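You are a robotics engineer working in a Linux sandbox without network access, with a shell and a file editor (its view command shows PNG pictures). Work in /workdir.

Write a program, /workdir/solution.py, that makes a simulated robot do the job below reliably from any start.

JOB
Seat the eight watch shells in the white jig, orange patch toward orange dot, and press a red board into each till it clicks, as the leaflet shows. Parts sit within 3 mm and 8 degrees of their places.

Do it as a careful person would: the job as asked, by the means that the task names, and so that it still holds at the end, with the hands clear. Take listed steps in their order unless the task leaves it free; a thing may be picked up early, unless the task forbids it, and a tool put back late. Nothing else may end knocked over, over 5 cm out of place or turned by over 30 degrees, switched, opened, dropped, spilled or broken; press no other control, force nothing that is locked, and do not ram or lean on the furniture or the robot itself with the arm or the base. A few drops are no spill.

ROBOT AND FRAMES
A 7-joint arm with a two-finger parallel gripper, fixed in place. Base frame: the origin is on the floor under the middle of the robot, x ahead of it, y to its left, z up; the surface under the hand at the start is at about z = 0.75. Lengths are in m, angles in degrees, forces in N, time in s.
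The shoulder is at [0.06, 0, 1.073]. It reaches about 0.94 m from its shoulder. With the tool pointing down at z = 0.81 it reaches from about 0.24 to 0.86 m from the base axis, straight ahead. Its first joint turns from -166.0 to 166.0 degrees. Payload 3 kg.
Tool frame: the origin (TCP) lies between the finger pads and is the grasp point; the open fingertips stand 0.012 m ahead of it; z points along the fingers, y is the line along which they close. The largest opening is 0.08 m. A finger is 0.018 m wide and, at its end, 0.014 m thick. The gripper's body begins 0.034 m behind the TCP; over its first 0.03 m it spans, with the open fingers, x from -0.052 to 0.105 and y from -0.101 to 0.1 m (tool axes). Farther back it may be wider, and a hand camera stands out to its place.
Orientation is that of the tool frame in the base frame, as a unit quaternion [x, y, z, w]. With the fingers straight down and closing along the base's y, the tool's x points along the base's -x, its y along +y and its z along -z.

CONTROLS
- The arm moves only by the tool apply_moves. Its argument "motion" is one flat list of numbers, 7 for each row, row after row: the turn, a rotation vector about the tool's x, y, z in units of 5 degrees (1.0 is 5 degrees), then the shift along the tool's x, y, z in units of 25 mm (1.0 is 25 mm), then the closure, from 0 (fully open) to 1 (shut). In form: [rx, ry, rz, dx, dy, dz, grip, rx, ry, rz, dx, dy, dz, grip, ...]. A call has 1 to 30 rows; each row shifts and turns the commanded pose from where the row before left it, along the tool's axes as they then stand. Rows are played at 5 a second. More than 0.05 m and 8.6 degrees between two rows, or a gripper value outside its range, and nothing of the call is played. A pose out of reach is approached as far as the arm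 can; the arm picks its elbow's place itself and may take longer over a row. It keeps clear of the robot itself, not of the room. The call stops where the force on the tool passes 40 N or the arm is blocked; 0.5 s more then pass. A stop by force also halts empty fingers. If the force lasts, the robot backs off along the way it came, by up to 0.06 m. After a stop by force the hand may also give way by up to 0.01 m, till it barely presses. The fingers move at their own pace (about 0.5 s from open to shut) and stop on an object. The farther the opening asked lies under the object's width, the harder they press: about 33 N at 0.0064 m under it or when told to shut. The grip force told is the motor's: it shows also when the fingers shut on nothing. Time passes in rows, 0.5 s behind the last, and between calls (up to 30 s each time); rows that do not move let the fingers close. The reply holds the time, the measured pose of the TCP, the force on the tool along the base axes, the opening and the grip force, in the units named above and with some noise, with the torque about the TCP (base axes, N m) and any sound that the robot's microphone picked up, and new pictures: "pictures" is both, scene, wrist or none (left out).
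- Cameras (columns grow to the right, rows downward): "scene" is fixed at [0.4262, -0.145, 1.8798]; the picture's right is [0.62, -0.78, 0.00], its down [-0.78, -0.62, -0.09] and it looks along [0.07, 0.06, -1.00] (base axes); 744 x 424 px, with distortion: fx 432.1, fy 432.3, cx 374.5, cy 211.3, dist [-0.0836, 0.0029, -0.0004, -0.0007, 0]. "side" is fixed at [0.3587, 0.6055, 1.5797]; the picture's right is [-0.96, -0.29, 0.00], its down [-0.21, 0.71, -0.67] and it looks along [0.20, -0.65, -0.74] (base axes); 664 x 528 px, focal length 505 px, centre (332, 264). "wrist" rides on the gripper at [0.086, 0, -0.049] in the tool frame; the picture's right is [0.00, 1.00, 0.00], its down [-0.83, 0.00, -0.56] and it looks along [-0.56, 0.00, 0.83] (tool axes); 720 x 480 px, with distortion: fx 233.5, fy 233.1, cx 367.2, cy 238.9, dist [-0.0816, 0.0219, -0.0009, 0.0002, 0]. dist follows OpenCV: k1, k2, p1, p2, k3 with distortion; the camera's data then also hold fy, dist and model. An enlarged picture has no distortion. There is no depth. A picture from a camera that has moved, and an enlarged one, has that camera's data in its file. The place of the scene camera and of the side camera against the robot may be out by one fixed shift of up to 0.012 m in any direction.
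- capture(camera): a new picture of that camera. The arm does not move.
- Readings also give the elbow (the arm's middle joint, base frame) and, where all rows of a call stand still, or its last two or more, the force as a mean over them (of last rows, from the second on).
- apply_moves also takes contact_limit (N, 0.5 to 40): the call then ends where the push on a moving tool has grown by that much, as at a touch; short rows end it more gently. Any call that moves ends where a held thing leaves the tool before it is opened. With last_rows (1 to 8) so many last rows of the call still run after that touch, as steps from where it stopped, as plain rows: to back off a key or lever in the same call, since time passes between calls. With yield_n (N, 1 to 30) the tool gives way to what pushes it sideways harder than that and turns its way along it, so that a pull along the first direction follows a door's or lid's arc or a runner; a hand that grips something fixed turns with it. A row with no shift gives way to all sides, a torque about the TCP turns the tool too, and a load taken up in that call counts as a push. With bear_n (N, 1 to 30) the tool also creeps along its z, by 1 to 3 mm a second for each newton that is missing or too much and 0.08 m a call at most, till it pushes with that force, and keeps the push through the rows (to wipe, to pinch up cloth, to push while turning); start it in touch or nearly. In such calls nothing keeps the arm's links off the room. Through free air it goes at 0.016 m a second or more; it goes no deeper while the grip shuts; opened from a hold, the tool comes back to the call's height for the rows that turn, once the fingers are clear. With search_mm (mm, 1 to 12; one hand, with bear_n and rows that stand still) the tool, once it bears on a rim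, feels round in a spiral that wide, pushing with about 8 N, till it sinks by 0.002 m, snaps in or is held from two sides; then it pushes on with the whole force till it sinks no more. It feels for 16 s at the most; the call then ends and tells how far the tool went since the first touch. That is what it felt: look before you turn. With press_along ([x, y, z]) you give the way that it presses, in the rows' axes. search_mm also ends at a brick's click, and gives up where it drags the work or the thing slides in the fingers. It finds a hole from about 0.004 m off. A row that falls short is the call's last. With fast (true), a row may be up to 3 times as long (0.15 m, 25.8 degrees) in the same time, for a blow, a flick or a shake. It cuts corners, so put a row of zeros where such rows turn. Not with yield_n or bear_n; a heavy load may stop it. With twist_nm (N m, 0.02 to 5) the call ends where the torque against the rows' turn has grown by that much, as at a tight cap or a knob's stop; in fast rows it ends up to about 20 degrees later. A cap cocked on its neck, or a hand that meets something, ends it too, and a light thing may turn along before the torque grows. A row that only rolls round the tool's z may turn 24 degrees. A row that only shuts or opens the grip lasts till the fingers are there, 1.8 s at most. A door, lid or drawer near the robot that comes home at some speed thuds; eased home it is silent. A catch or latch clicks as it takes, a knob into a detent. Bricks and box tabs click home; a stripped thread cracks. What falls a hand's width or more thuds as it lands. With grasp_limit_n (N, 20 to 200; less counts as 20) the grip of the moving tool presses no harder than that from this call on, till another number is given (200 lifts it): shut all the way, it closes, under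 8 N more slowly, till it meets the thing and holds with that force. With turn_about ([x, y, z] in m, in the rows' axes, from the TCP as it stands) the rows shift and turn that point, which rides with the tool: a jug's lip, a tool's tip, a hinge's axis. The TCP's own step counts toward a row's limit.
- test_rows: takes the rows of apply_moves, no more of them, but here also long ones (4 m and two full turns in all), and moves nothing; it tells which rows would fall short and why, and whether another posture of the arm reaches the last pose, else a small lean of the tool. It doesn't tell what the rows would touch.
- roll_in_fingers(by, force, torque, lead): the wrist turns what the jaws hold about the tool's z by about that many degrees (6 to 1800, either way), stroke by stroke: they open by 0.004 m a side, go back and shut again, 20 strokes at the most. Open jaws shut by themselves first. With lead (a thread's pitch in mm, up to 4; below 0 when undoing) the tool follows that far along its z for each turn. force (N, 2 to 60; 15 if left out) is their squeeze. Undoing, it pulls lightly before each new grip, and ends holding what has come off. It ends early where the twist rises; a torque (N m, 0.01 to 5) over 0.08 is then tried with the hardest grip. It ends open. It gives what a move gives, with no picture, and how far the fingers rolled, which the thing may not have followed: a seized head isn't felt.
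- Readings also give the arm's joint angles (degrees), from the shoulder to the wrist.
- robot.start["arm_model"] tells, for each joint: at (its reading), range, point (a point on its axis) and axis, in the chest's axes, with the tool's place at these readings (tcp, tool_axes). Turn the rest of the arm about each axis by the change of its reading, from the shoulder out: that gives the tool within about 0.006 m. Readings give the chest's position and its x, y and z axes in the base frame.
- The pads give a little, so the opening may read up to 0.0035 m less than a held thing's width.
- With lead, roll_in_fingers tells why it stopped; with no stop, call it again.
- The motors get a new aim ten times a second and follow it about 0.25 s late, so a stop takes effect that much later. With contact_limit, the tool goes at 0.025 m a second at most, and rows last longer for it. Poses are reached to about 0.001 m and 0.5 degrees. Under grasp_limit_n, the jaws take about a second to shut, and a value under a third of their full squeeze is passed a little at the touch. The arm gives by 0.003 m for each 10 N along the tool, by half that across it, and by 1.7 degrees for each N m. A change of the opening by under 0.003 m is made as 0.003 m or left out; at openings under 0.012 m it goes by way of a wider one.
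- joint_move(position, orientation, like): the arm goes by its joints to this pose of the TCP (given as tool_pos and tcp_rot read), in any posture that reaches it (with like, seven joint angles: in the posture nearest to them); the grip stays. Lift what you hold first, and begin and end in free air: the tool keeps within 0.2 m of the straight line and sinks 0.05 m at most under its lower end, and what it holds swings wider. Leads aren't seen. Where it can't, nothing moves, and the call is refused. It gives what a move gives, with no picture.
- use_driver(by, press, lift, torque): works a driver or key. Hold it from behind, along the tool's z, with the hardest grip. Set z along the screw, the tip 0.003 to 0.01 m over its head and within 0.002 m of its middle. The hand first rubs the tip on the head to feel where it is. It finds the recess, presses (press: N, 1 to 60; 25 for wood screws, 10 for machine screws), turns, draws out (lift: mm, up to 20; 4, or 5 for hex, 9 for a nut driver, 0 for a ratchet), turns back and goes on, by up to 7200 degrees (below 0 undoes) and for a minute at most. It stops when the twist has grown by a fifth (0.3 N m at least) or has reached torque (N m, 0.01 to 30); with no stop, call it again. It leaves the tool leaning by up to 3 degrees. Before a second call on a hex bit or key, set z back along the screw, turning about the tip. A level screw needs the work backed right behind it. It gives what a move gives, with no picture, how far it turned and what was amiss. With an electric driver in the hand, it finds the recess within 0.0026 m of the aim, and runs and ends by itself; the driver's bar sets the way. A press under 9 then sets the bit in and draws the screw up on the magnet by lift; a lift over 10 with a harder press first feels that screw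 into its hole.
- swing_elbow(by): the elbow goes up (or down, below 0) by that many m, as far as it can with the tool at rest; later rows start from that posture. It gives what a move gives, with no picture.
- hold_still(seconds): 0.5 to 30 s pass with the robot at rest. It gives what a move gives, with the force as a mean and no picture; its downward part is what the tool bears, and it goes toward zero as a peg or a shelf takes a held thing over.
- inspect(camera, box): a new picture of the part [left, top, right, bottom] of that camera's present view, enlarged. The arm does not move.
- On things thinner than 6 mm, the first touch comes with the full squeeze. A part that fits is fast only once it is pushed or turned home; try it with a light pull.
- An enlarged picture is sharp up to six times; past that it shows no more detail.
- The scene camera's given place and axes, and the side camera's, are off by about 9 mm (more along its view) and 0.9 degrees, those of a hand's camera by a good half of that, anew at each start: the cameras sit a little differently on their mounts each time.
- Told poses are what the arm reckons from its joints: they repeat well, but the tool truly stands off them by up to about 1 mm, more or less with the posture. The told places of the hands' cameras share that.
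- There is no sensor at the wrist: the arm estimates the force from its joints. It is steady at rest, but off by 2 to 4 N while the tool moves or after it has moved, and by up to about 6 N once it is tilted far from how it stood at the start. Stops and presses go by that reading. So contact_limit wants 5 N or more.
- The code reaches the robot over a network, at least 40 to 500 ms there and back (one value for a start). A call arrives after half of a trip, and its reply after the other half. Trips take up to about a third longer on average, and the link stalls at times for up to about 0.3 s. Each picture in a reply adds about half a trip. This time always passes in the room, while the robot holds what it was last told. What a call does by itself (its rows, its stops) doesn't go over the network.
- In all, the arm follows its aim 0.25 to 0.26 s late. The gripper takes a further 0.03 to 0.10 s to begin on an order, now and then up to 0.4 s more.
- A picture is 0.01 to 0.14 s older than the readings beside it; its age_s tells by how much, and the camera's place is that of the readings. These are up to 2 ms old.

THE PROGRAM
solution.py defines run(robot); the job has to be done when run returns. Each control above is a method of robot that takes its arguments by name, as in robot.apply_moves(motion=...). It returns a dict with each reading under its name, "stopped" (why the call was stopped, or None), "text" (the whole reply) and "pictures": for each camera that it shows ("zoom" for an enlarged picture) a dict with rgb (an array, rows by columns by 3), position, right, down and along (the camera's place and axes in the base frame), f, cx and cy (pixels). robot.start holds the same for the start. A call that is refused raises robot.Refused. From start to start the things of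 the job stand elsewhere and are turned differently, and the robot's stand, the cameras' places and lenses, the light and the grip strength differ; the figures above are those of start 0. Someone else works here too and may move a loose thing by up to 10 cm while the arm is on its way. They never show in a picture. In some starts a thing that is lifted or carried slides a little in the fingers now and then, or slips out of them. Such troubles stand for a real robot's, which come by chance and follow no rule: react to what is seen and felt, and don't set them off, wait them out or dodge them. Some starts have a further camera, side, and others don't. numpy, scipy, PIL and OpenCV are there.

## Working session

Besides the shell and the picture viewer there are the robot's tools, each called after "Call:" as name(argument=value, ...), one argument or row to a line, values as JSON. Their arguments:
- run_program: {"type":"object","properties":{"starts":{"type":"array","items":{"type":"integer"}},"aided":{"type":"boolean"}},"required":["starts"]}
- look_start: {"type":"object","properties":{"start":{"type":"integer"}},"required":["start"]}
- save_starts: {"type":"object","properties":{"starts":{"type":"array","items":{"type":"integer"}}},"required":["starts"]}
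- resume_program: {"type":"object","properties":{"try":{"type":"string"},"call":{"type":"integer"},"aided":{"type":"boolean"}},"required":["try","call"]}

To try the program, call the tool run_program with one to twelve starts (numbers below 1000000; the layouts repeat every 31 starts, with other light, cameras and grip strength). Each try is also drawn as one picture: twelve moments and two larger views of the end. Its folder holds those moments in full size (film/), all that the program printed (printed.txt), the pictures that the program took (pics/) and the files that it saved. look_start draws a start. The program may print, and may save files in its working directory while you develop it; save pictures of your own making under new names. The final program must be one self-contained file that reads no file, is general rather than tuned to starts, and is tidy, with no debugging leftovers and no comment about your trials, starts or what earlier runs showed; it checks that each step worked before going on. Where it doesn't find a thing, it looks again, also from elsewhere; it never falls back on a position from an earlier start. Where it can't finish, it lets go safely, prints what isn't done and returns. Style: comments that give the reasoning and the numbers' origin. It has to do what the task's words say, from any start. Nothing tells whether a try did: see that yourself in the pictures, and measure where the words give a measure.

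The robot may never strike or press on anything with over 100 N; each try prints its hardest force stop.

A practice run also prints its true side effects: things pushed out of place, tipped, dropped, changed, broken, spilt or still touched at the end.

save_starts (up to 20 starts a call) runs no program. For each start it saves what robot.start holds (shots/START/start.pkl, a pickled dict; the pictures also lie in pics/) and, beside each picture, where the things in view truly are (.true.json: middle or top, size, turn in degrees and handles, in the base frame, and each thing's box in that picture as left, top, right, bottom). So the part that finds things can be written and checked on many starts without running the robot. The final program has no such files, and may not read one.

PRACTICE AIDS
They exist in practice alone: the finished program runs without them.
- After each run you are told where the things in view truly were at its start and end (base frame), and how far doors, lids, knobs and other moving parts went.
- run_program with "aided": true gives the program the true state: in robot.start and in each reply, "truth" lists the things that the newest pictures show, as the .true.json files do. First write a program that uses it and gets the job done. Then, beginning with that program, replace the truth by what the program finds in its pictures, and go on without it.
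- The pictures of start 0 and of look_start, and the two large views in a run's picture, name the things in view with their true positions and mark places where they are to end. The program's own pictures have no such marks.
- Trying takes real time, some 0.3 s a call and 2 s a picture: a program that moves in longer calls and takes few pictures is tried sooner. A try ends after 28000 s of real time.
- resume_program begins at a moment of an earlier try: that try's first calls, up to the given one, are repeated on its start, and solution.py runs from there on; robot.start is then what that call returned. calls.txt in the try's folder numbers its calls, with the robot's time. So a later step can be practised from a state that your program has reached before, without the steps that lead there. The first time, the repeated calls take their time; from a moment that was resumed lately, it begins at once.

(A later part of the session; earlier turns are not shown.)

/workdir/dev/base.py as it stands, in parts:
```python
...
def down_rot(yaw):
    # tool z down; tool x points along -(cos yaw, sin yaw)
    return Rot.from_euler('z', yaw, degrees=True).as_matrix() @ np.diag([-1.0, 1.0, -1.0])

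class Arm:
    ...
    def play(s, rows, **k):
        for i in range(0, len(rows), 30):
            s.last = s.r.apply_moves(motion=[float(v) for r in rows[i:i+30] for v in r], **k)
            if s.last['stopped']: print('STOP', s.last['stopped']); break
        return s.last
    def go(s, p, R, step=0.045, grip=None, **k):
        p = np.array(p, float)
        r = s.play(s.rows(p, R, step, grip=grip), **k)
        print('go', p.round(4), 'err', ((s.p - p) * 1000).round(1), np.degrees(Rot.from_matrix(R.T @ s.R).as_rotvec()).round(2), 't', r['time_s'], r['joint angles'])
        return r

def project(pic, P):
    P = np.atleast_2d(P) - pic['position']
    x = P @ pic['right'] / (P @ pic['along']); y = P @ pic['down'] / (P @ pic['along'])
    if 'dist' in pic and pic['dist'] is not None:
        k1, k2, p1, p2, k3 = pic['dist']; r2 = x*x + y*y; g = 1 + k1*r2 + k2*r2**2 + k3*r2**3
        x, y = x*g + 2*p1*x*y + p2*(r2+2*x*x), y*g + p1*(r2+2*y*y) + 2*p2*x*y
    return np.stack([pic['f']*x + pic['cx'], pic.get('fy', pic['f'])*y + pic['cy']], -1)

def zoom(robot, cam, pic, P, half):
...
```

View /workdir/runs/003_start0/film.png

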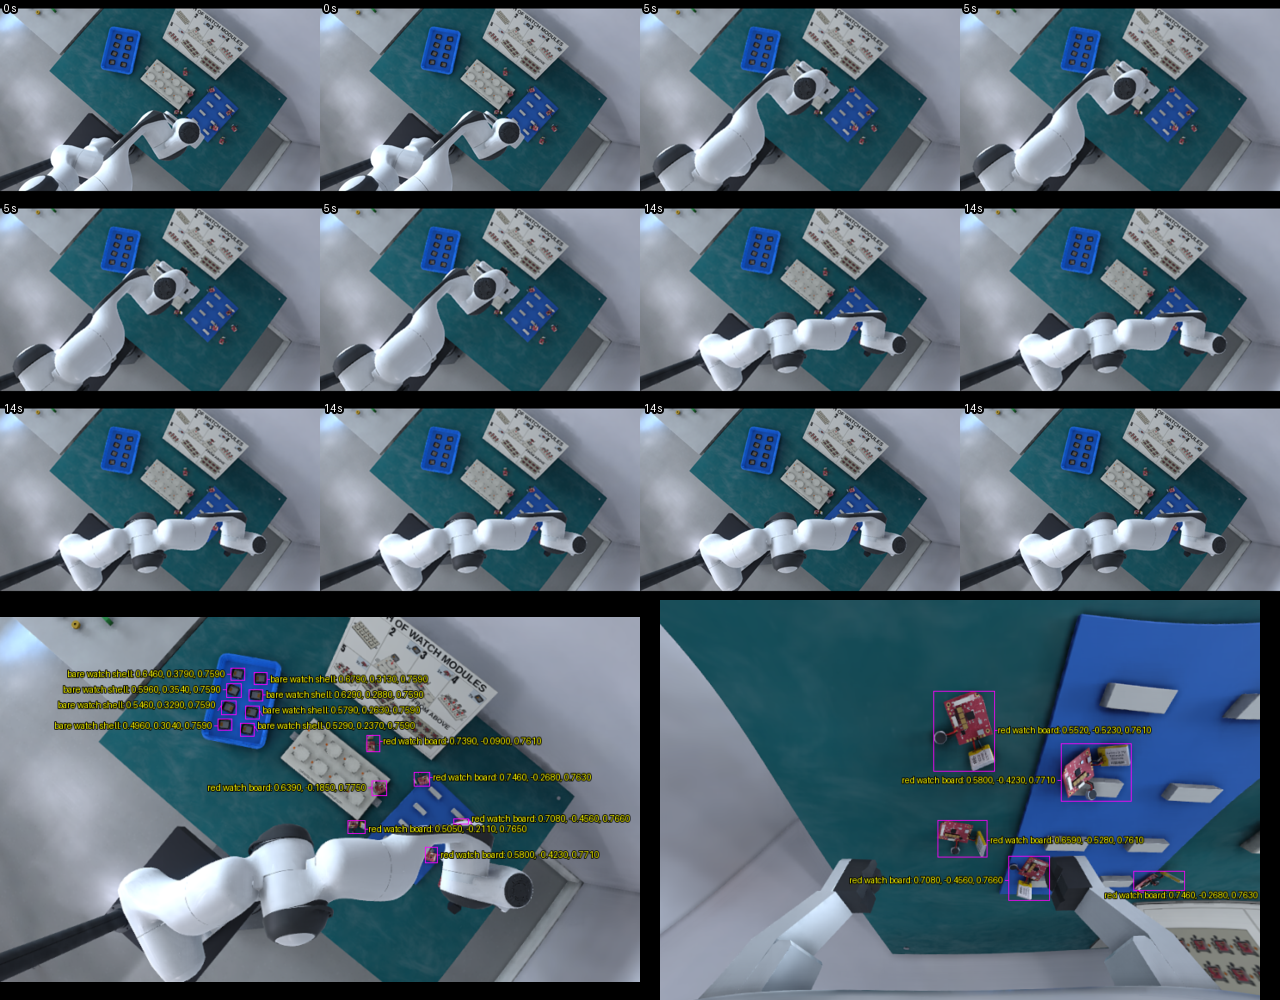

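```bash
cd /workdir; cat > dev/mont.py <<'EOF'
import sys,cv2,numpy as np
def mont(ims,cols,w=None,out='/tmp/m.png'):
    ims=[cv2.imread(i) if isinstance(i,str) else i for i in ims]
    if w: ims=[cv2.resize(i,(w,int(i.shape[0]*w/i.shape[1])),interpolation=cv2.INTER_AREA if w<i.shape[1] else cv2.INTER_CUBIC) for i in ims]
    H=max(i.shape[0] for i in ims);W=max(i.shape[1] for i in ims)
    rows=(len(ims)+cols-1)//cols
    M=np.zeros((H*rows,W*cols,3),np.uint8)
    for k,i in enumerate(ims):
        if i.ndim==2: i=cv2.cvtColor(i,cv2.COLOR_GRAY2BGR)
        M[k//cols*H:k//cols*H+i.shape[0],k%cols*W:k%cols*W+i.shape[1]]=i
    cv2.imwrite(out,M)
if __name__=='__main__':
    mont(sys.argv[3:],int(sys.argv[1]),int(sys.argv[2]) or None)
EOF
cd runs/003_start0/pics; python3 - <<'EOF'
import sys; sys.path.insert(0,'/workdir/dev')
from mont import *
mont([cv2.imread(f)[::-1,::-1] for f in ['012_zoom.png','011_zoom.png','007_wrist.png']]+['001_zoom.png'],2,out='/tmp/a.png')
mont(['003_zoom.png','014_wrist.png','015_zoom.png','018_zoom.png','019_zoom.png','023_zoom.png'],2,out='/tmp/b.png')
EOF
```

```text
(no output)
```

View /tmp/a.png

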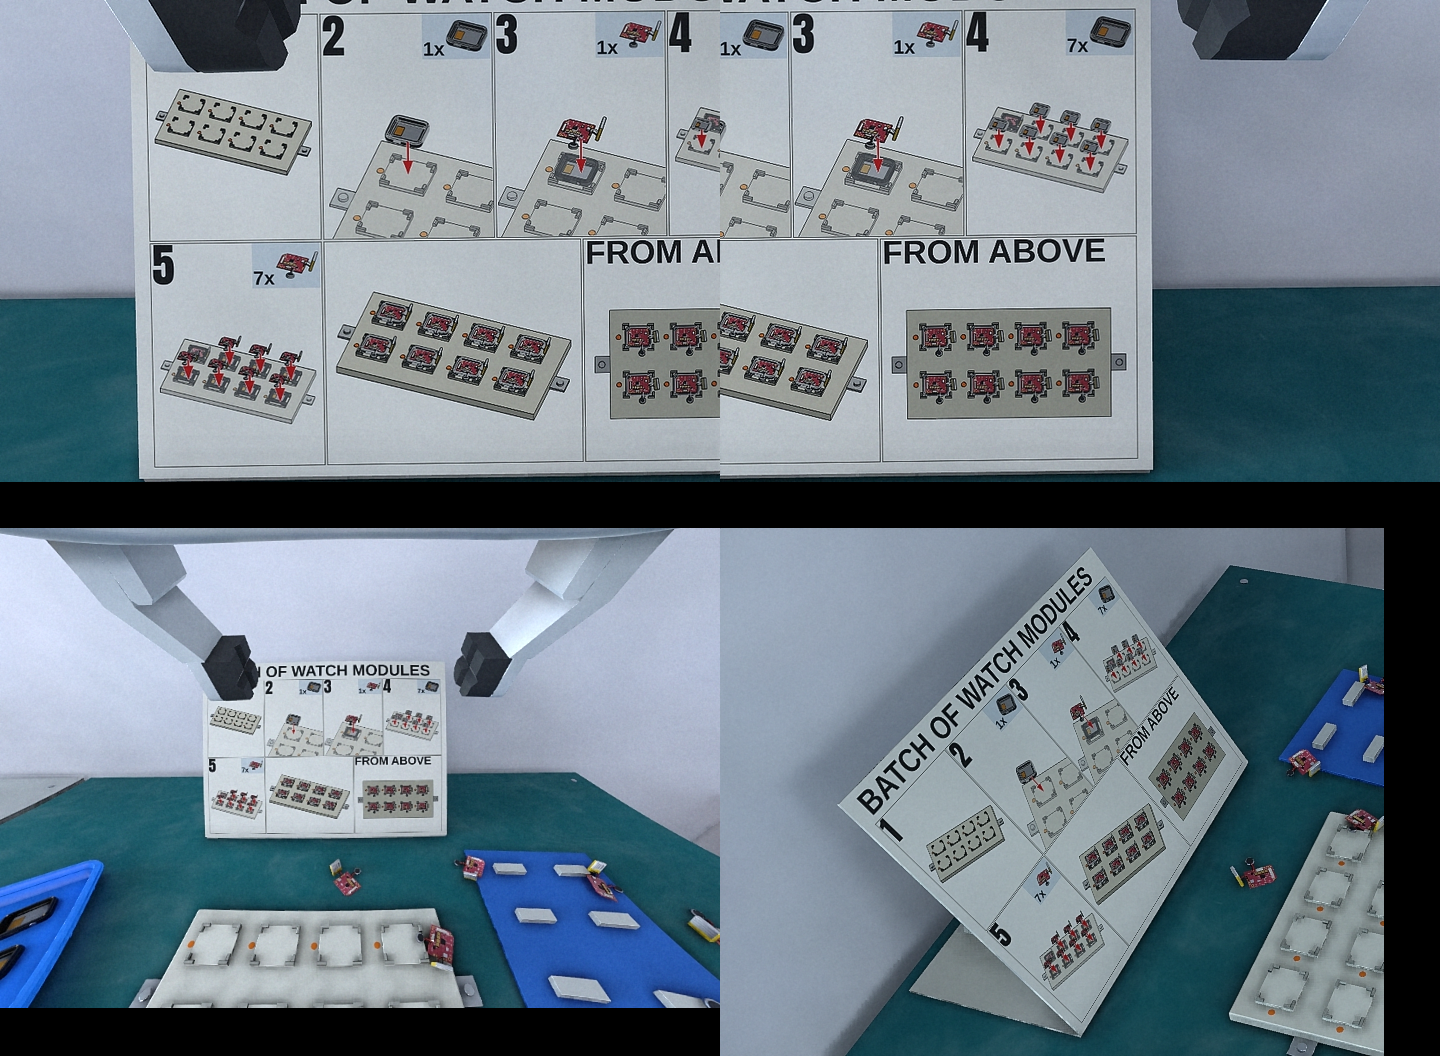

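View /tmp/b.png

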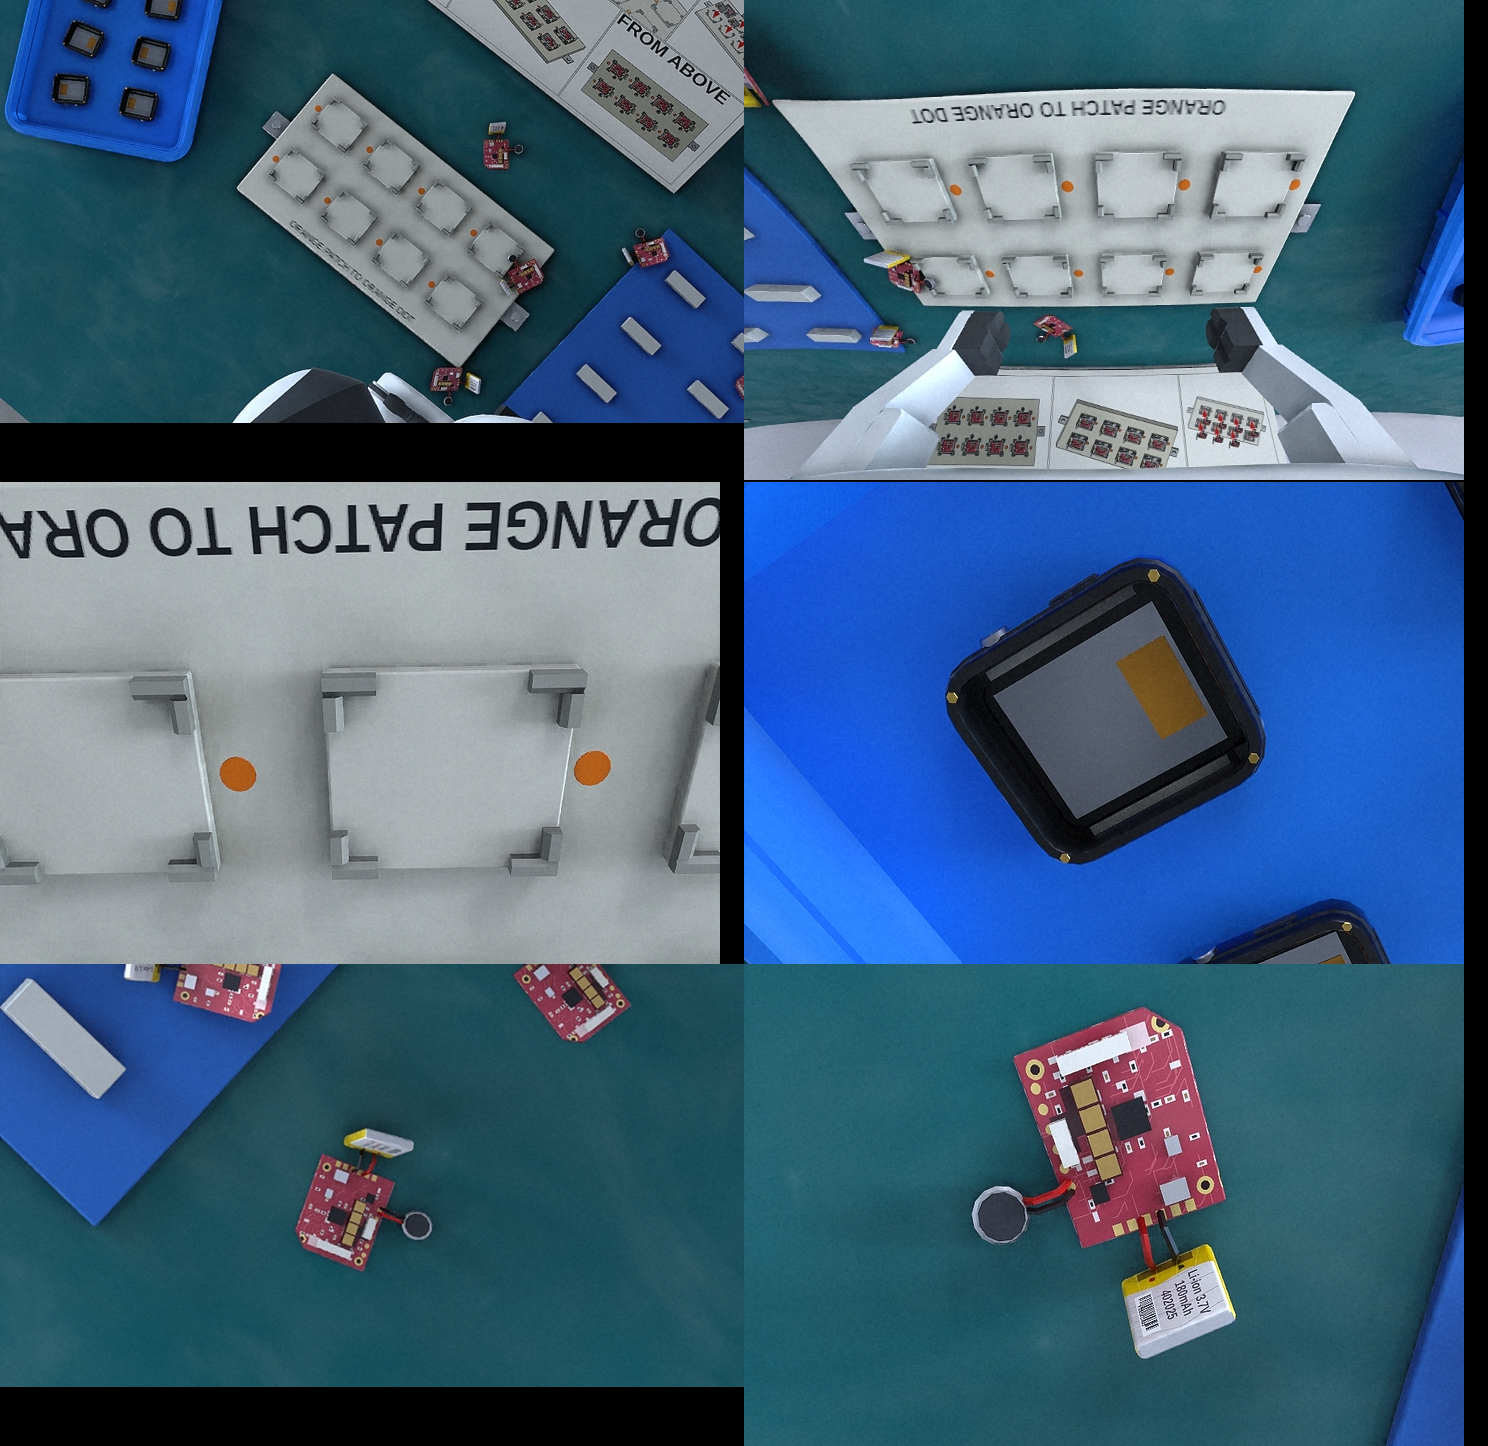

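```bash
cd /workdir; cat >> dev/base.py <<'EOF'

LOG = []
def keep(tag, a, r):
    for c, p in r['pictures'].items():
        q = dict(p); q['rgb'] = cv2.imencode('.png', p['rgb'])[1]
        LOG.append(dict(tag=tag, cam=c, pic=q, p=a.p, R=a.R, w=a.last['gripper_width'], truth=r.get('truth')))
def dump():
    pickle.dump(LOG, open('log.pkl', 'wb'))
def settle(a, n=2, **k):
    return a.play([[0]*6+[a.grip]]*n, **k)
def look(a, tag, P, yaw, tilt, back, up, half, full=True):
    # camera 'back' behind and 'up' over P
    R = down_rot(yaw) @ Rot.from_euler('y', tilt, degrees=True).as_matrix()
    d = np.array([np.cos(np.radians(yaw)), np.sin(np.radians(yaw)), 0])
    c = np.array(P) - back*d + [0, 0, up]
    p = c - R @ np.array([0.086, 0, -0.049])
    assert p[2] > 0.79, p
    a.go(p, R)
    r = settle(a, pictures='wrist'); print('  settled', ((a.p-p)*1000).round(1)); keep(tag+'_full', a, r)
    if half: keep(tag, a, zoom(a.r, 'wrist', r['pictures']['wrist'], P, half))
    return r
EOF
sed -i "s/^    print('zoom'.*$//" dev/base.py
cat dev/base.py > solution.py; cat >> solution.py <<'EOF'
def run(robot):
    a = Arm(robot)
    J = [0.60, 0.03, 0.762]
    for yaw, tilt, back, up in [(0,0,0.08,0.2),(60,0,0.08,0.2),(-60,0,0.08,0.2),(-120,0,0.06,0.2),(0,30,0,0.18),(0,-15,0.16,0.13),(60,25,0,0.18),(-60,25,0,0.18)]:
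        look(a, 'jig', J, yaw, tilt, back, up, 0.09)
    for yaw, tilt, back, up in [(0,25,0,0.13),(0,0,0.16,0.095),(80,0,0.16,0.095),(-80,0,0.16,0.1),(-40,0,0.1,0.1)]:
        look(a, 'nest', J, yaw, tilt, back, up, 0.05)
    B = [0.472, -0.222, 0.755]
    for yaw, tilt, back, up in [(0,25,0,0.12),(60,25,0,0.12),(100,0,0.14,0.1),(50,0,0.14,0.1),(0,0,0.14,0.1),(0,-20,0.2,0.07),(-50,0,0.14,0.1),(-100,0,0.14,0.1),(-150,0,0.14,0.1),(-180,0,0.14,0.1),(-150,25,0,0.12),(-70,25,0,0.12)]:
        look(a, 'board', B, yaw, tilt, back, up, 0.028)
    a.go([0.5,0,0.9], down_rot(0))
    S = [0.512,0.415,0.759]
    for yaw, tilt, back, up in [(0,25,0,0.13),(70,25,0,0.13),(130,0,0.12,0.11),(70,0,0.12,0.11),(20,0,0.12,0.11),(-25,0,0.12,0.11),(-110,0,0.12,0.11)]:
        look(a, 'shell', S, yaw, tilt, back, up, 0.025)
    a.go([0.5,0.1,0.95], down_rot(0))
    for g in (0, 0.55, 1):
        a.grip = g
        r = settle(a, 5, pictures='wrist'); keep('fing_full', a, r); print(r['text'])
        keep('fing', a, zoom(robot, 'wrist', r['pictures']['wrist'], a.p, 0.025 if g else 0.05))
    keep('fing_side', a, zoom(robot, 'side', robot.start['pictures']['side'], a.p+[0,0,0.05], 0.1))
    a.go([0.5,0.1,0.95], down_rot(90))
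    keep('fing_side', a, zoom(robot, 'side', robot.start['pictures']['side'], a.p+[0,0,0.05], 0.1))
    a.go([0.68,0.05,0.93], Rot.from_euler('y', -25, degrees=True).as_matrix() @ down_rot(0), grip=0)
    r = settle(a, 3, pictures='wrist'); keep('leaf_full', a, r)
    for b in ([200,130,320,220],[300,130,420,220],[280,220,400,320]):
        keep('leaf', a, robot.inspect(camera='wrist', box=b))
    print(robot.test_rows(motion=[0,0,0,-20,0,0,0]))
    dump()
EOF
```

```text
(no output)
```

Call:
run_program(
  starts=[1],
  aided=true,
)

```text
start 1: the program crashed; ended at 104 s after 79 calls; force stops 0; side effects: none; picture: runs/004_start1/film.png
truly, at the start (base frame, m): bare watch shell middle [0.542, 0.483, 0.759], turned -106.0 degrees; bare watch shell middle [0.512, 0.415, 0.759], turned -113.0 degrees; bare watch shell middle [0.593, 0.46, 0.759], turned 56.0 degrees; bare watch shell middle [0.563, 0.392, 0.759], turned -116.0 degrees; bare watch shell middle [0.644, 0.438, 0.759], turned -125.0 degrees; bare watch shell middle [0.614, 0.37, 0.759], turned 70.0 degrees; bare watch shell middle [0.695, 0.415, 0.759], turned -115.0 degrees; bare watch shell middle [0.666, 0.347, 0.759], turned -104.0 degrees; red watch board middle [0.472, -0.222, 0.761], turned 15.0 degrees; red watch board middle [0.84, -0.28, 0.761], turned 73.0 degrees; red watch board middle [0.484, -0.009, 0.761], turned -16.0 degrees; red watch board middle [0.636, -0.15, 0.762], turned 78.0 degrees; red watch board middle [0.75, -0.065, 0.761], turned 47.0 degrees; red watch board middle [0.506, -0.103, 0.766], turned -162.0 degrees; red watch board middle [0.743, -0.387, 0.762], turned -15.0 degrees; red watch board middle [0.529, -0.344, 0.77], turned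 -132.0 degrees
truly, at the end (base frame, m): bare watch shell middle [0.542, 0.483, 0.759], turned -106.0 degrees; bare watch shell middle [0.512, 0.415, 0.759], turned -113.0 degrees; bare watch shell middle [0.593, 0.46, 0.759], turned 56.0 degrees; bare watch shell middle [0.563, 0.392, 0.759], turned -116.0 degrees; bare watch shell middle [0.644, 0.438, 0.759], turned -125.0 degrees; bare watch shell middle [0.614, 0.37, 0.759], turned 70.0 degrees; bare watch shell middle [0.695, 0.415, 0.759], turned -115.0 degrees; bare watch shell middle [0.666, 0.347, 0.759], turned -104.0 degrees; red watch board middle [0.472, -0.222, 0.761], turned 15.0 degrees; red watch board middle [0.84, -0.28, 0.761], turned 73.0 degrees; red watch board middle [0.484, -0.009, 0.761], turned -16.0 degrees; red watch board middle [0.636, -0.15, 0.762], turned 78.0 degrees; red watch board middle [0.75, -0.065, 0.761], turned 47.0 degrees; red watch board middle [0.506, -0.103, 0.766], turned -162.0 degrees; red watch board middle [0.743, -0.387, 0.762], turned -15.0 degrees; red watch board middle [0.529, -0.344, 0.77], turned -132.0 degrees
.1]
  settled [-0.4 -0.4  0.2]
go [ 0.418 -0.222  0.806] err [0.6 0.3 0.5] [-0.11 -0.11  0.  ] t 75.5 [-16.2, 13.7, -13.1, 151.3, 11.9, 15.7, -40.4]
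  settled [0.4 0.1 0.2]
go [ 0.3696 -0.222   0.8084] err [-0.5  0.6  0.5] [0.19 0.19 0.43] t 78.9 [-71.0, 15.6, 42.5, 150.9, 104.7, -0.6, -135.5]
  settled [-0.4  0.5  0.4]
go [ 0.4373 -0.1806  0.806 ] err [0.1 0.  0.8] [0.   0.   0.05] t 82.7 [-43.2, 33.4, 23.6, 118.3, 156.0, -32.9, -132.6]
  settled [-0.2 -0.1  0.5]
go [ 0.4814 -0.1688  0.806 ] err [-20.5  -4.2  -1.7] [-7.400e-01 -2.000e-02 -2.128e+01] t 86.0 [-34.5, 34.5, 15.0, 113.8, 164.8, -32.8, -110.7]
  settled [-20.4  -4.2  -1.6]
go [ 0.5188 -0.195   0.806 ] err [-49.7  18.6  -3.2] [ -1.43   0.24 -59.35] t 88.7 [-33.6, 35.2, 14.2, 112.3, 164.8, -32.8, -98.7]
  settled [-49.8  18.5  -3.1]
go [ 0.526 -0.222  0.806] err [-51.5  41.   -4.3] [ -2.11   0.5  -78.13] t 91.4 [-32.8, 35.8, 13.2, 111.2, 164.8, -32.7, -87.5]
  settled [-51.3  41.   -4.1]
go [ 0.4224 -0.2506  0.7942] err [0.1 0.  0.7] [0.07 0.03 0.21] t 95.1 [-86.8, 44.9, 46.6, 118.4, 164.8, -23.9, -67.2]
  settled [-0.  -0.2  0.4]
go [ 0.4916 -0.2758  0.7942] err [-56.3  21.2   0.5] [-2.787e+01  4.000e-02  5.871e+01] t 98.0 [-83.9, 50.3, 46.4, 110.4, 163.7, -32.8, -80.7]
  settled [-56.4  21.2   0.5]
go [0.5 0.  0.9] err [ -62.6 -240.1  -97.7] [-27.96   9.98 124.95] t 100.7 [-82.2, 48.1, 46.6, 112.2, 163.7, -32.7, -85.5]
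go [0.5692 0.415  0.8082] err [-114.6 -562.4   -2.6] [-46.82  -3.86  99.51] t 102.2 [-71.9, 46.0, 47.1, 116.3, 164.3, -33.0, -91.2]
  settled [-114.6 -562.3   -2.6]
Traceback (most recent call last):
  File "solution.py", line 86, in run
    look(a, 'shell', S, yaw, tilt, back, up, 0.025)
    ~~~~^^^^^^^^^^^^^^^^^^^^^^^^^^^^^^^^^^^^^^^^^^^
  File "solution.py", line 71, in look
    if half: keep(tag, a, zoom(a.r, 'wrist', r['pictures']['wrist'], P, half))
                          ~~~~^^^^^^^^^^^^^^^^^^^^^^^^^^^^^^^^^^^^^^^^^^^^^^^
  File "solution.py", line 48, in zoom
    r = robot.inspect(camera=cam, box=[int(b) for b in box])
Refused: -1674220 is not a number from 0 to 720
```

```bash
cd /workdir/runs/004_start1; grep '^go' printed.txt | head -20; ls pics | grep zoom.png | tr '\n' ' '; cd pics; python3 - <<'EOF'
import sys,glob; sys.path.insert(0,'/workdir/dev')
from mont import *
z=sorted(glob.glob('*zoom.png'))
mont(z[8:13]+z[0:1],2,out='/tmp/a.png')
mont(z[13:19],2,out='/tmp/b.png')
mont(z[19:25],2,out='/tmp/c.png')
EOF
```

```text
go [0.606 0.03  0.913] err [-0.1 -0.9  0. ] [ 0.    0.11 -0.11] t 2.5 [19.0, 13.3, -16.0, 127.5, 5.7, 39.9, -1.0]
go [0.603  0.0352 0.913 ] err [0.9 0.4 0.2] [0.04 0.16 0.16] t 6.4 [11.9, 12.7, -8.2, 127.8, 2.6, 39.8, -58.0]
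go [0.603  0.0248 0.913 ] err [0.3 0.4 0.5] [-0.06 -0.1   0.1 ] t 11.9 [26.4, 13.4, -23.8, 128.2, 8.4, 39.7, 56.9]
go [0.587  0.0075 0.913 ] err [-0.  -0.6 -0.1] [0.24 0.27 0.41] t 16.0 [32.1, 11.8, -31.2, 131.5, 10.3, 38.8, 113.8]
go [0.65   0.03   0.8566] err [ 0.5  0.1 -0.8] [ 0.25 -0.09 -0.05] t 21.5 [10.5, 41.2, -9.9, 88.5, 7.0, 80.9, -1.8]
go [0.5358 0.03   0.8669] err [-0.3 -0.1  0.2] [-0.21  0.05  0.14] t 25.1 [16.4, 8.1, -11.6, 151.3, 4.6, 5.8, 0.7]
go [0.6286 0.0796 0.8612] err [ 0.4 -0.1 -0.2] [-0.26  0.29 -0.33] t 29.2 [20.5, 30.4, -8.3, 107.2, -15.9, 61.3, -37.6]
go [ 0.6286 -0.0196  0.8612] err [-0.   0.2 -0. ] [-0.01 -0.31 -0.05] t 34.7 [8.9, 29.6, -17.4, 109.7, 31.9, 62.2, 32.2]
go [0.6572 0.03   0.8112] err [-0.5  0.   0.9] [-0.29  0.07 -0.3 ] t 38.6 [12.5, 43.5, -12.0, 91.9, 9.9, 70.8, -3.7]
go [0.526 0.03  0.808] err [ 0.   0.6 -0.7] [ 0.34 -0.23 -0.11] t 41.7 [18.2, 18.1, -12.6, 143.1, 10.8, 19.4, -3.9]
go [ 0.5872 -0.0429  0.808 ] err [ 0.1 -0.4 -0.5] [-0.1  -0.24 -0.18] t 46.0 [-6.2, 24.0, 1.3, 131.0, -0.7, 25.0, -84.5]
go [0.5872 0.1029 0.813 ] err [ 0.   0.2 -0.7] [-0.09  0.07  0.02] t 52.3 [40.4, 27.6, -27.2, 128.5, 26.2, 29.0, 72.8]
go [0.5893 0.039  0.813 ] err [-1.1 -0.4  0.6] [-0.11  0.04 -0.23] t 55.6 [26.4, 25.1, -20.4, 130.3, 19.1, 27.3, 30.5]
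go [ 0.5292 -0.222   0.7942] err [ 1.3  0.8 -0.4] [ 0.22 -0.04  0.05] t 59.9 [0.1, 35.4, -23.1, 114.2, 4.7, 56.2, -25.3]
go [ 0.5006 -0.1724  0.7942] err [-0.1  0.5  0.1] [ 0.06 -0.32 -0.2 ] t 64.5 [8.6, 24.5, -24.2, 136.1, -27.7, 31.1, -49.4]
go [ 0.4814 -0.2752  0.806 ] err [ 0.9 -0.   0.1] [ 0.07  0.09 -0.3 ] t 68.0 [-38.0, 21.6, 4.3, 136.0, -4.4, 22.4, -130.2]
go [ 0.4373 -0.2634  0.806 ] err [-0.6 -0.6  0.4] [0.1  0.05 0.31] t 71.8 [-29.5, 17.1, -4.8, 144.4, 4.5, 18.6, -88.1]
go [ 0.418 -0.222  0.806] err [0.6 0.3 0.5] [-0.11 -0.11  0.  ] t 75.5 [-16.2, 13.7, -13.1, 151.3, 11.9, 15.7, -40.4]
go [ 0.3696 -0.222   0.8084] err [-0.5  0.6  0.5] [0.19 0.19 0.43] t 78.9 [-71.0, 15.6, 42.5, 150.9, 104.7, -0.6, -135.5]
go [ 0.4373 -0.1806  0.806 ] err [0.1 0.  0.8] [0.   0.   0.05] t 82.7 [-43.2, 33.4, 23.6, 118.3, 156.0, -32.9, -132.6]
003_zoom.png 007_zoom.png 011_zoom.png 015_zoom.png 019_zoom.png 022_zoom.png 026_zoom.png 030_zoom.png 034_zoom.png 037_zoom.png 041_zoom.png 045_zoom.png 048_zoom.png 052_zoom.png 056_zoom.png 059_zoom.png 063_zoom.png 066_zoom.png 070_zoom.png 074_zoom.png 077_zoom.png 081_zoom.png 084_zoom.png 088_zoom.png 091_zoom.png 
```

View /tmp/a.png

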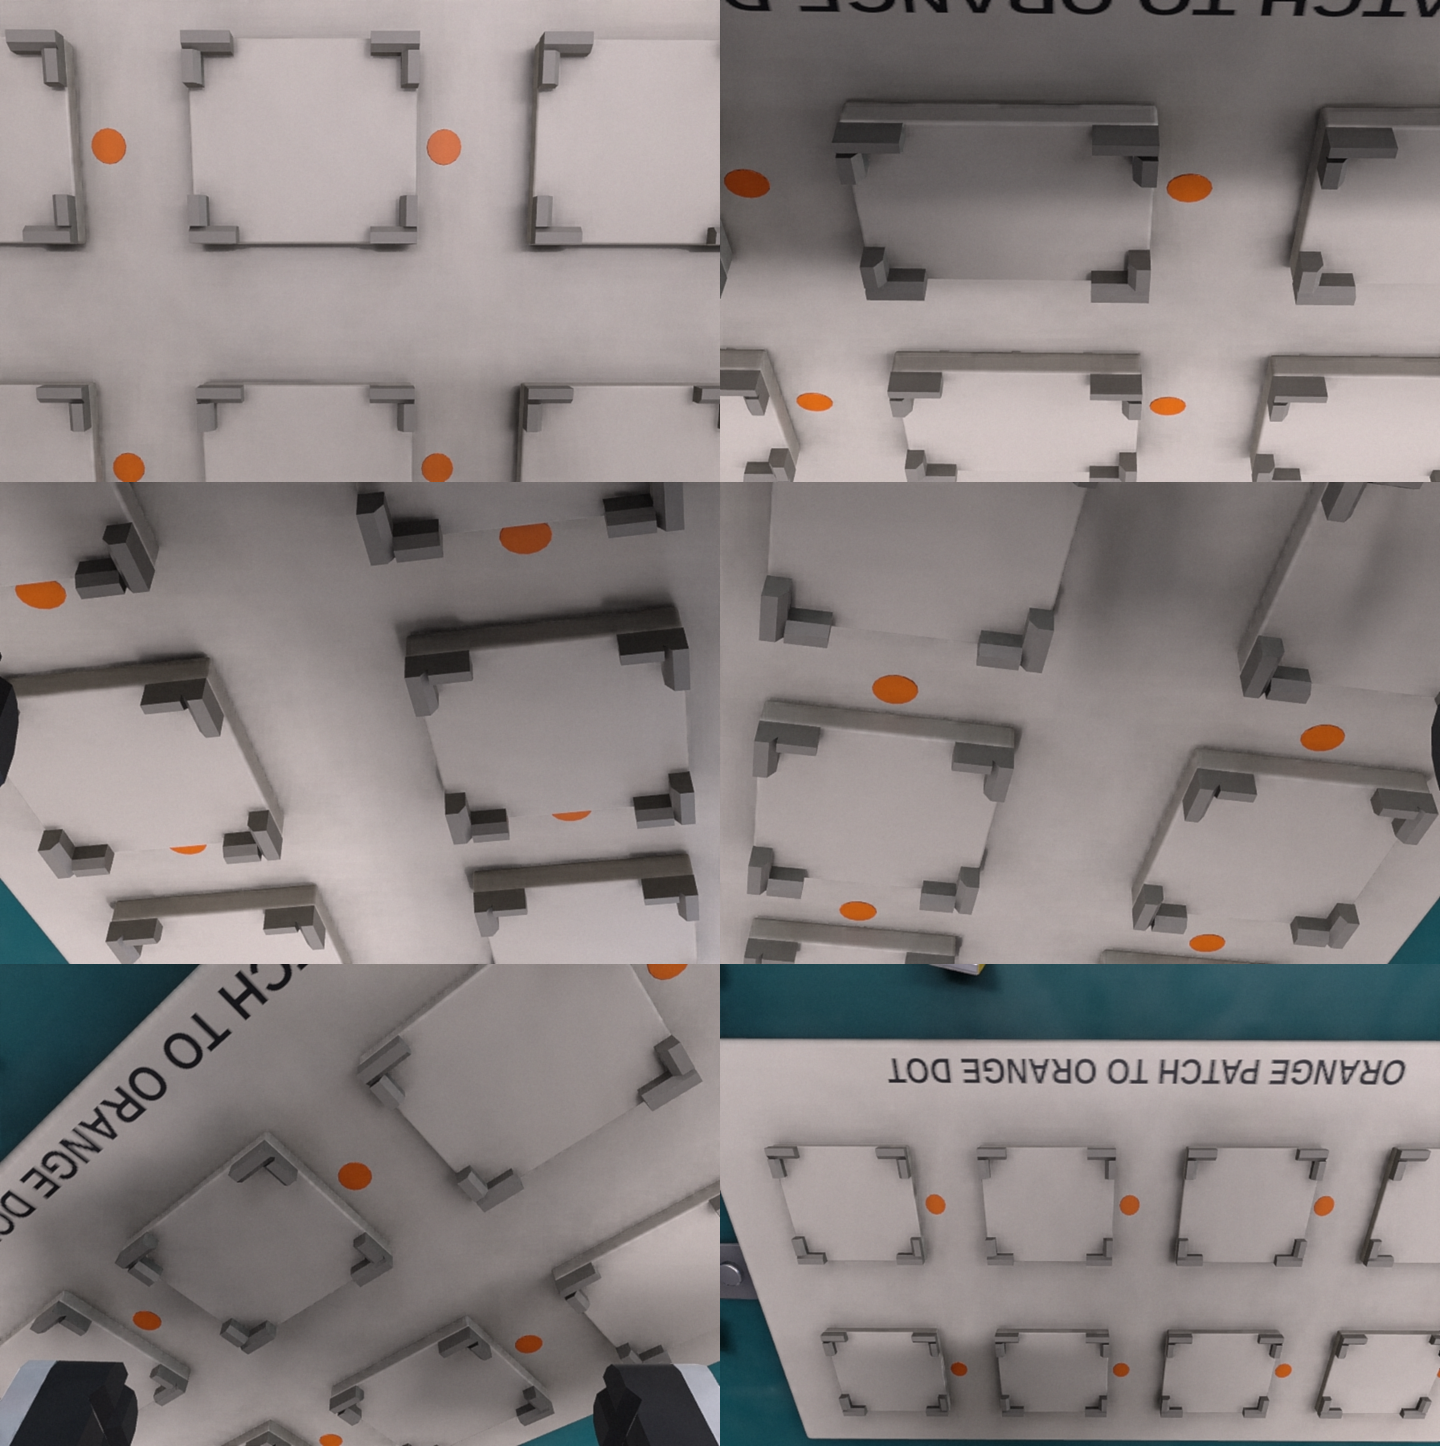

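View /tmp/b.png

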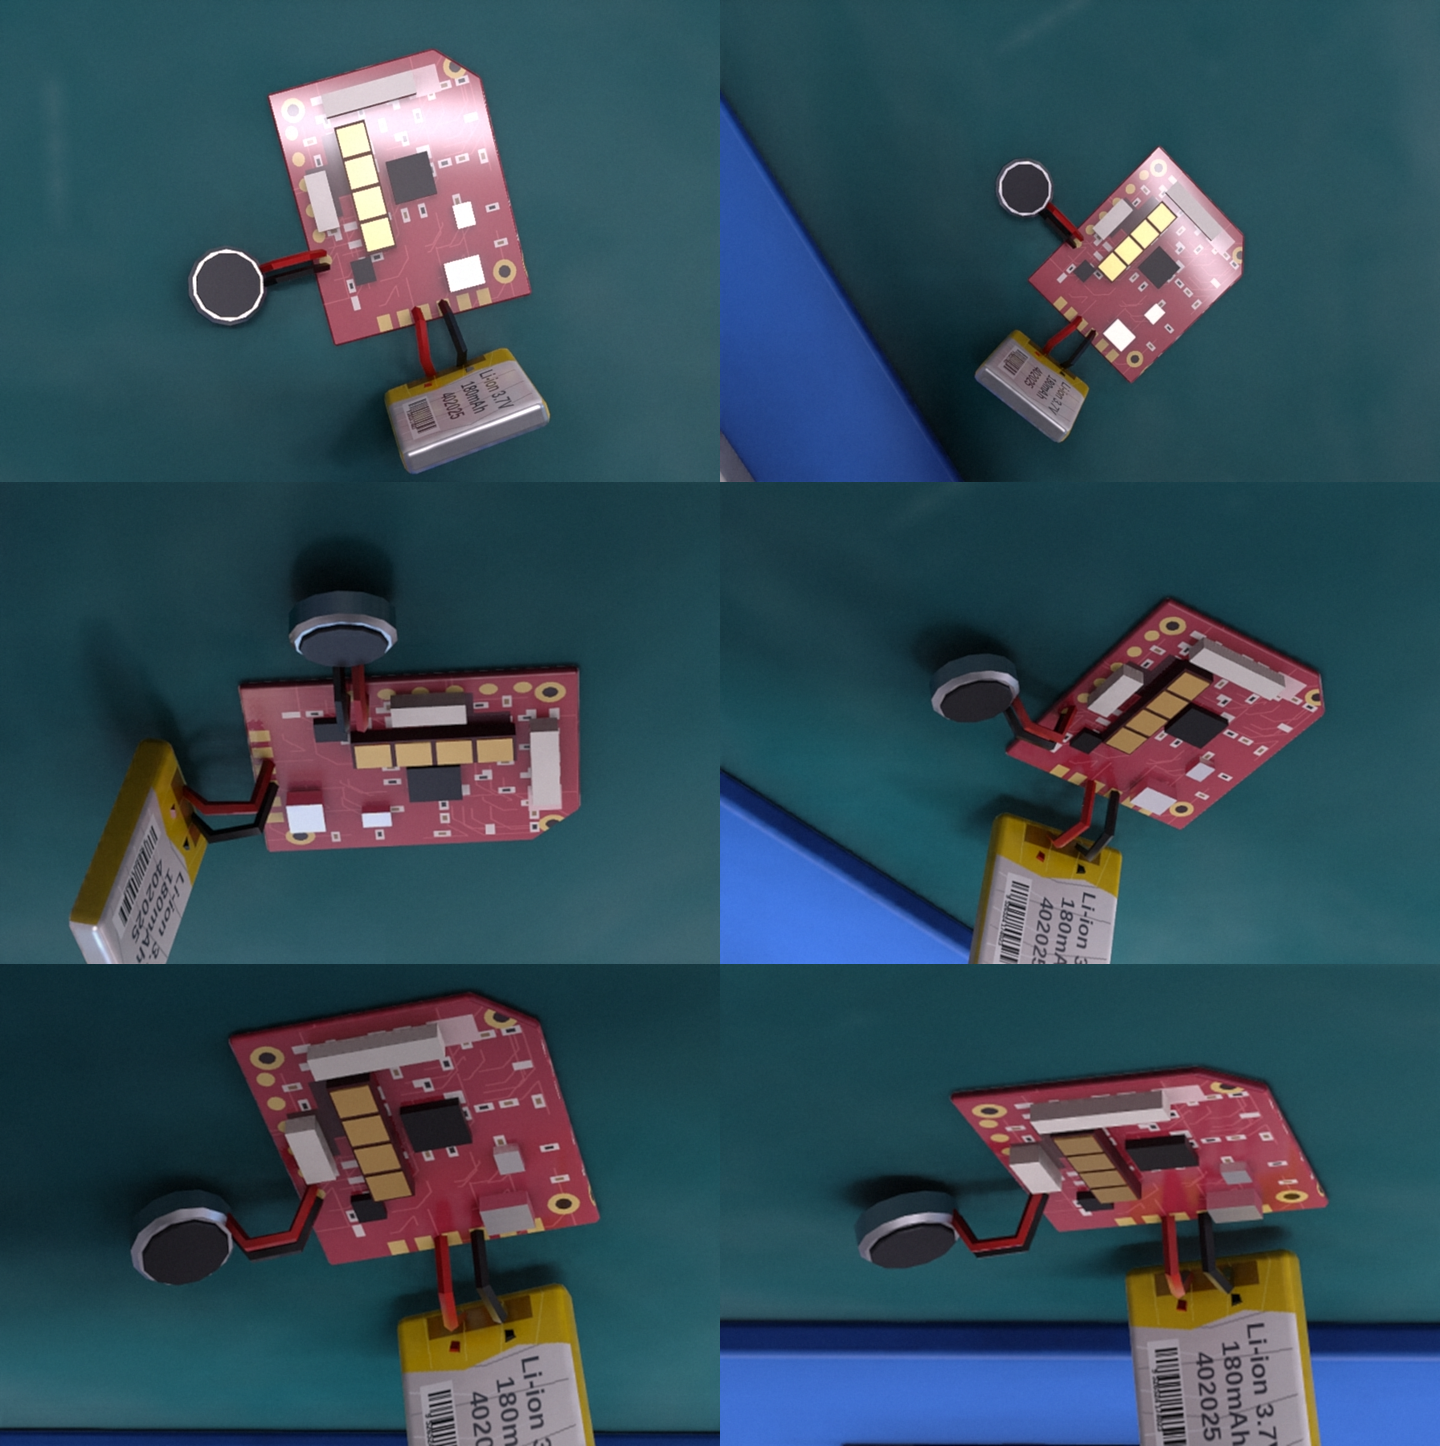

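```bash
cd /workdir; cat > dev/cal.py <<'EOF'
import sys,glob,json,cv2,numpy as np
sys.path.insert(0,'/workdir/dev')
from base import project
from scipy.spatial.transform import Rotation as Rot
from scipy.optimize import least_squares
np.set_printoptions(suppress=True,linewidth=200)
def load(f):
    p={k:(np.array(v) if isinstance(v,list) else v) for k,v in json.load(open(f[:-4]+'.json')).items()}
    p['rgb']=cv2.imread(f)[...,::-1].copy(); p['file']=f; return p
def axes(p): return np.stack([p['right'],p['down'],p['along']],1)
def fix(p,d):
    R=axes(p); U,_,V=np.linalg.svd(R); R=U@V; q=dict(p); q['position']=p['position']+R@d[3:6]; R=R@Rot.from_rotvec(d[:3]).as_matrix()
    q['right'],q['down'],q['along']=R.T; return q
def rays(p,uv):
    K=np.array([[p['f'],0,p['cx']],[0,p.get('fy',p['f']),p['cy']],[0,0,1]])
    n=cv2.undistortPointsIter(np.array(uv,float).reshape(-1,1,2),K,np.array(p.get('dist',np.zeros(5)),float),None,None,(3,50,1e-9)).reshape(-1,2)
    return np.c_[n,np.ones(len(n))]@axes(p).T
def onplane(p,uv,z):
    r=rays(p,uv); return p['position']+r*((z-p['position'][2])/r[:,2:3])
def dots(p):
    hsv=cv2.cvtColor(cv2.GaussianBlur(p['rgb'],(0,0),0.7),cv2.COLOR_RGB2HSV)
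    m=((hsv[...,0]>4)&(hsv[...,0]<20)&(hsv[...,1]>100)).astype(np.uint8)
    n,l,st,c=cv2.connectedComponentsWithStats(m); out=[]
    for i in range(1,n):
        if st[i,4]<15: continue
        v,u=np.nonzero(l==i); P=onplane(p,np.c_[u,v],0.762); e=np.sqrt(np.linalg.eigvalsh(np.cov(P[:,:2].T)))*4
        if 0.0055<e[0] and e[1]<0.0085 and e[0]/e[1]>0.9: out.append((project(p,P.mean(0))[0],P.mean(0),e))
    return out
def calib(files,verbose=True):
    obs=[];pts=[]
    for f in files:
        p=load(f)
        for uv,P,e in dots(p):
            k=[i for i,q in enumerate(pts) if np.linalg.norm(q-P)<0.025]
            if not k: pts.append(P);k=[len(pts)-1]
            obs.append((p,uv,k[0]))
    def res(x):
        X=x[6:].reshape(-1,3)
        return np.concatenate([(project(fix(p,x),X[k])[0]-uv)/p['f']*np.linalg.norm(X[k]-p['position'])*1000 for p,uv,k in obs])
    r=least_squares(res,np.r_[np.zeros(6),np.ravel(pts)],loss='soft_l1',f_scale=0.2,x_scale=1e-3)
    if verbose:
        print('rot',np.degrees(r.x[:3]),'tr',r.x[3:6]*1000); print(r.x[6:].reshape(-1,3).round(5)); e=r.fun.reshape(-1,2)
        for f in files:
            ee=np.array([e[i] for i,o in enumerate(obs) if o[0]['file']==f])
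            if len(ee): print(f[-14:],len(ee),ee.mean(0).round(2),ee.std(0).round(2))
    return r.x
if __name__=='__main__':
    z=sorted(glob.glob('runs/004_start1/pics/*zoom.png'))[:13]
    x=calib(z); np.save('/tmp/cal1.npy',x)
    w=sorted(glob.glob('runs/004_start1/pics/*wrist.png'))[1:14]
    x=calib(w)
EOF
python3 dev/cal.py
```

```text
rot [ 0.10727472 -0.17555551 -0.20765372] tr [ 0.49155742 -1.2132342  -2.39366079]
[[ 0.57522 -0.02313  0.76209]
 [ 0.57526  0.04685  0.76215]
 [ 0.57532  0.11673  0.76224]
 [ 0.64515 -0.02317  0.76216]
 [ 0.64519  0.04681  0.76222]
 [ 0.64523  0.11666  0.76231]
 [ 0.64519  0.18645  0.76267]]
s/003_zoom.png 6 [0.1  0.02] [0.03 0.03]
s/007_zoom.png 6 [-0.19  0.07] [0.06 0.05]
s/011_zoom.png 7 [-0.1  -0.13] [0.11 0.03]
s/015_zoom.png 6 [-0.05  0.03] [0.03 0.03]
s/019_zoom.png 6 [-0.09  0.  ] [0.03 0.05]
s/022_zoom.png 5 [-0.08 -0.03] [0.09 0.  ]
s/026_zoom.png 6 [0.3  0.01] [0.05 0.01]
s/030_zoom.png 7 [0.24 0.09] [0.06 0.03]
s/034_zoom.png 4 [-0.1  -0.22] [0.02 0.06]
s/037_zoom.png 4 [-0.07 -0.08] [0.04 0.02]
s/045_zoom.png 4 [0.03 0.  ] [0.04 0.02]
s/048_zoom.png 4 [0.1  0.15] [0.03 0.07]
rot [ 0.09541131 -0.04364511 -0.28205647] tr [ 0.24587285 -1.1679663  -2.32942847]
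[[ 0.57528 -0.02327  0.76186]
 [ 0.57521  0.04674  0.76205]
 [ 0.57514  0.1167   0.7621 ]
 [ 0.6452  -0.02316  0.76205]
 [ 0.64508  0.0468   0.76226]
 [ 0.6451   0.11677  0.76214]
 [ 0.64503  0.18697  0.76242]
 [ 0.57491  0.187    0.76228]]
/002_wrist.png 6 [0.21 0.02] [0.11 0.06]
/006_wrist.png 6 [-0.11  0.13] [0.08 0.11]
/010_wrist.png 6 [-0.23 -0.27] [0.1  0.18]
/013_wrist.png 6 [ 0.04 -0.08] [0.07 0.06]
/017_wrist.png 8 [-0.07  0.06] [0.16 0.08]
/021_wrist.png 1 [0.02 0.08] [0. 0.]
/025_wrist.png 7 [ 0.35 -0.01] [0.13 0.07]
/029_wrist.png 6 [0.12 0.09] [0.05 0.05]
/032_wrist.png 6 [-0.14 -0.16] [0.03 0.05]
/036_wrist.png 1 [-0.16 -0.17] [0. 0.]
/044_wrist.png 4 [ 0.   -0.02] [0.12 0.13]
/047_wrist.png 7 [-0.02  0.09] [0.17 0.06]
```

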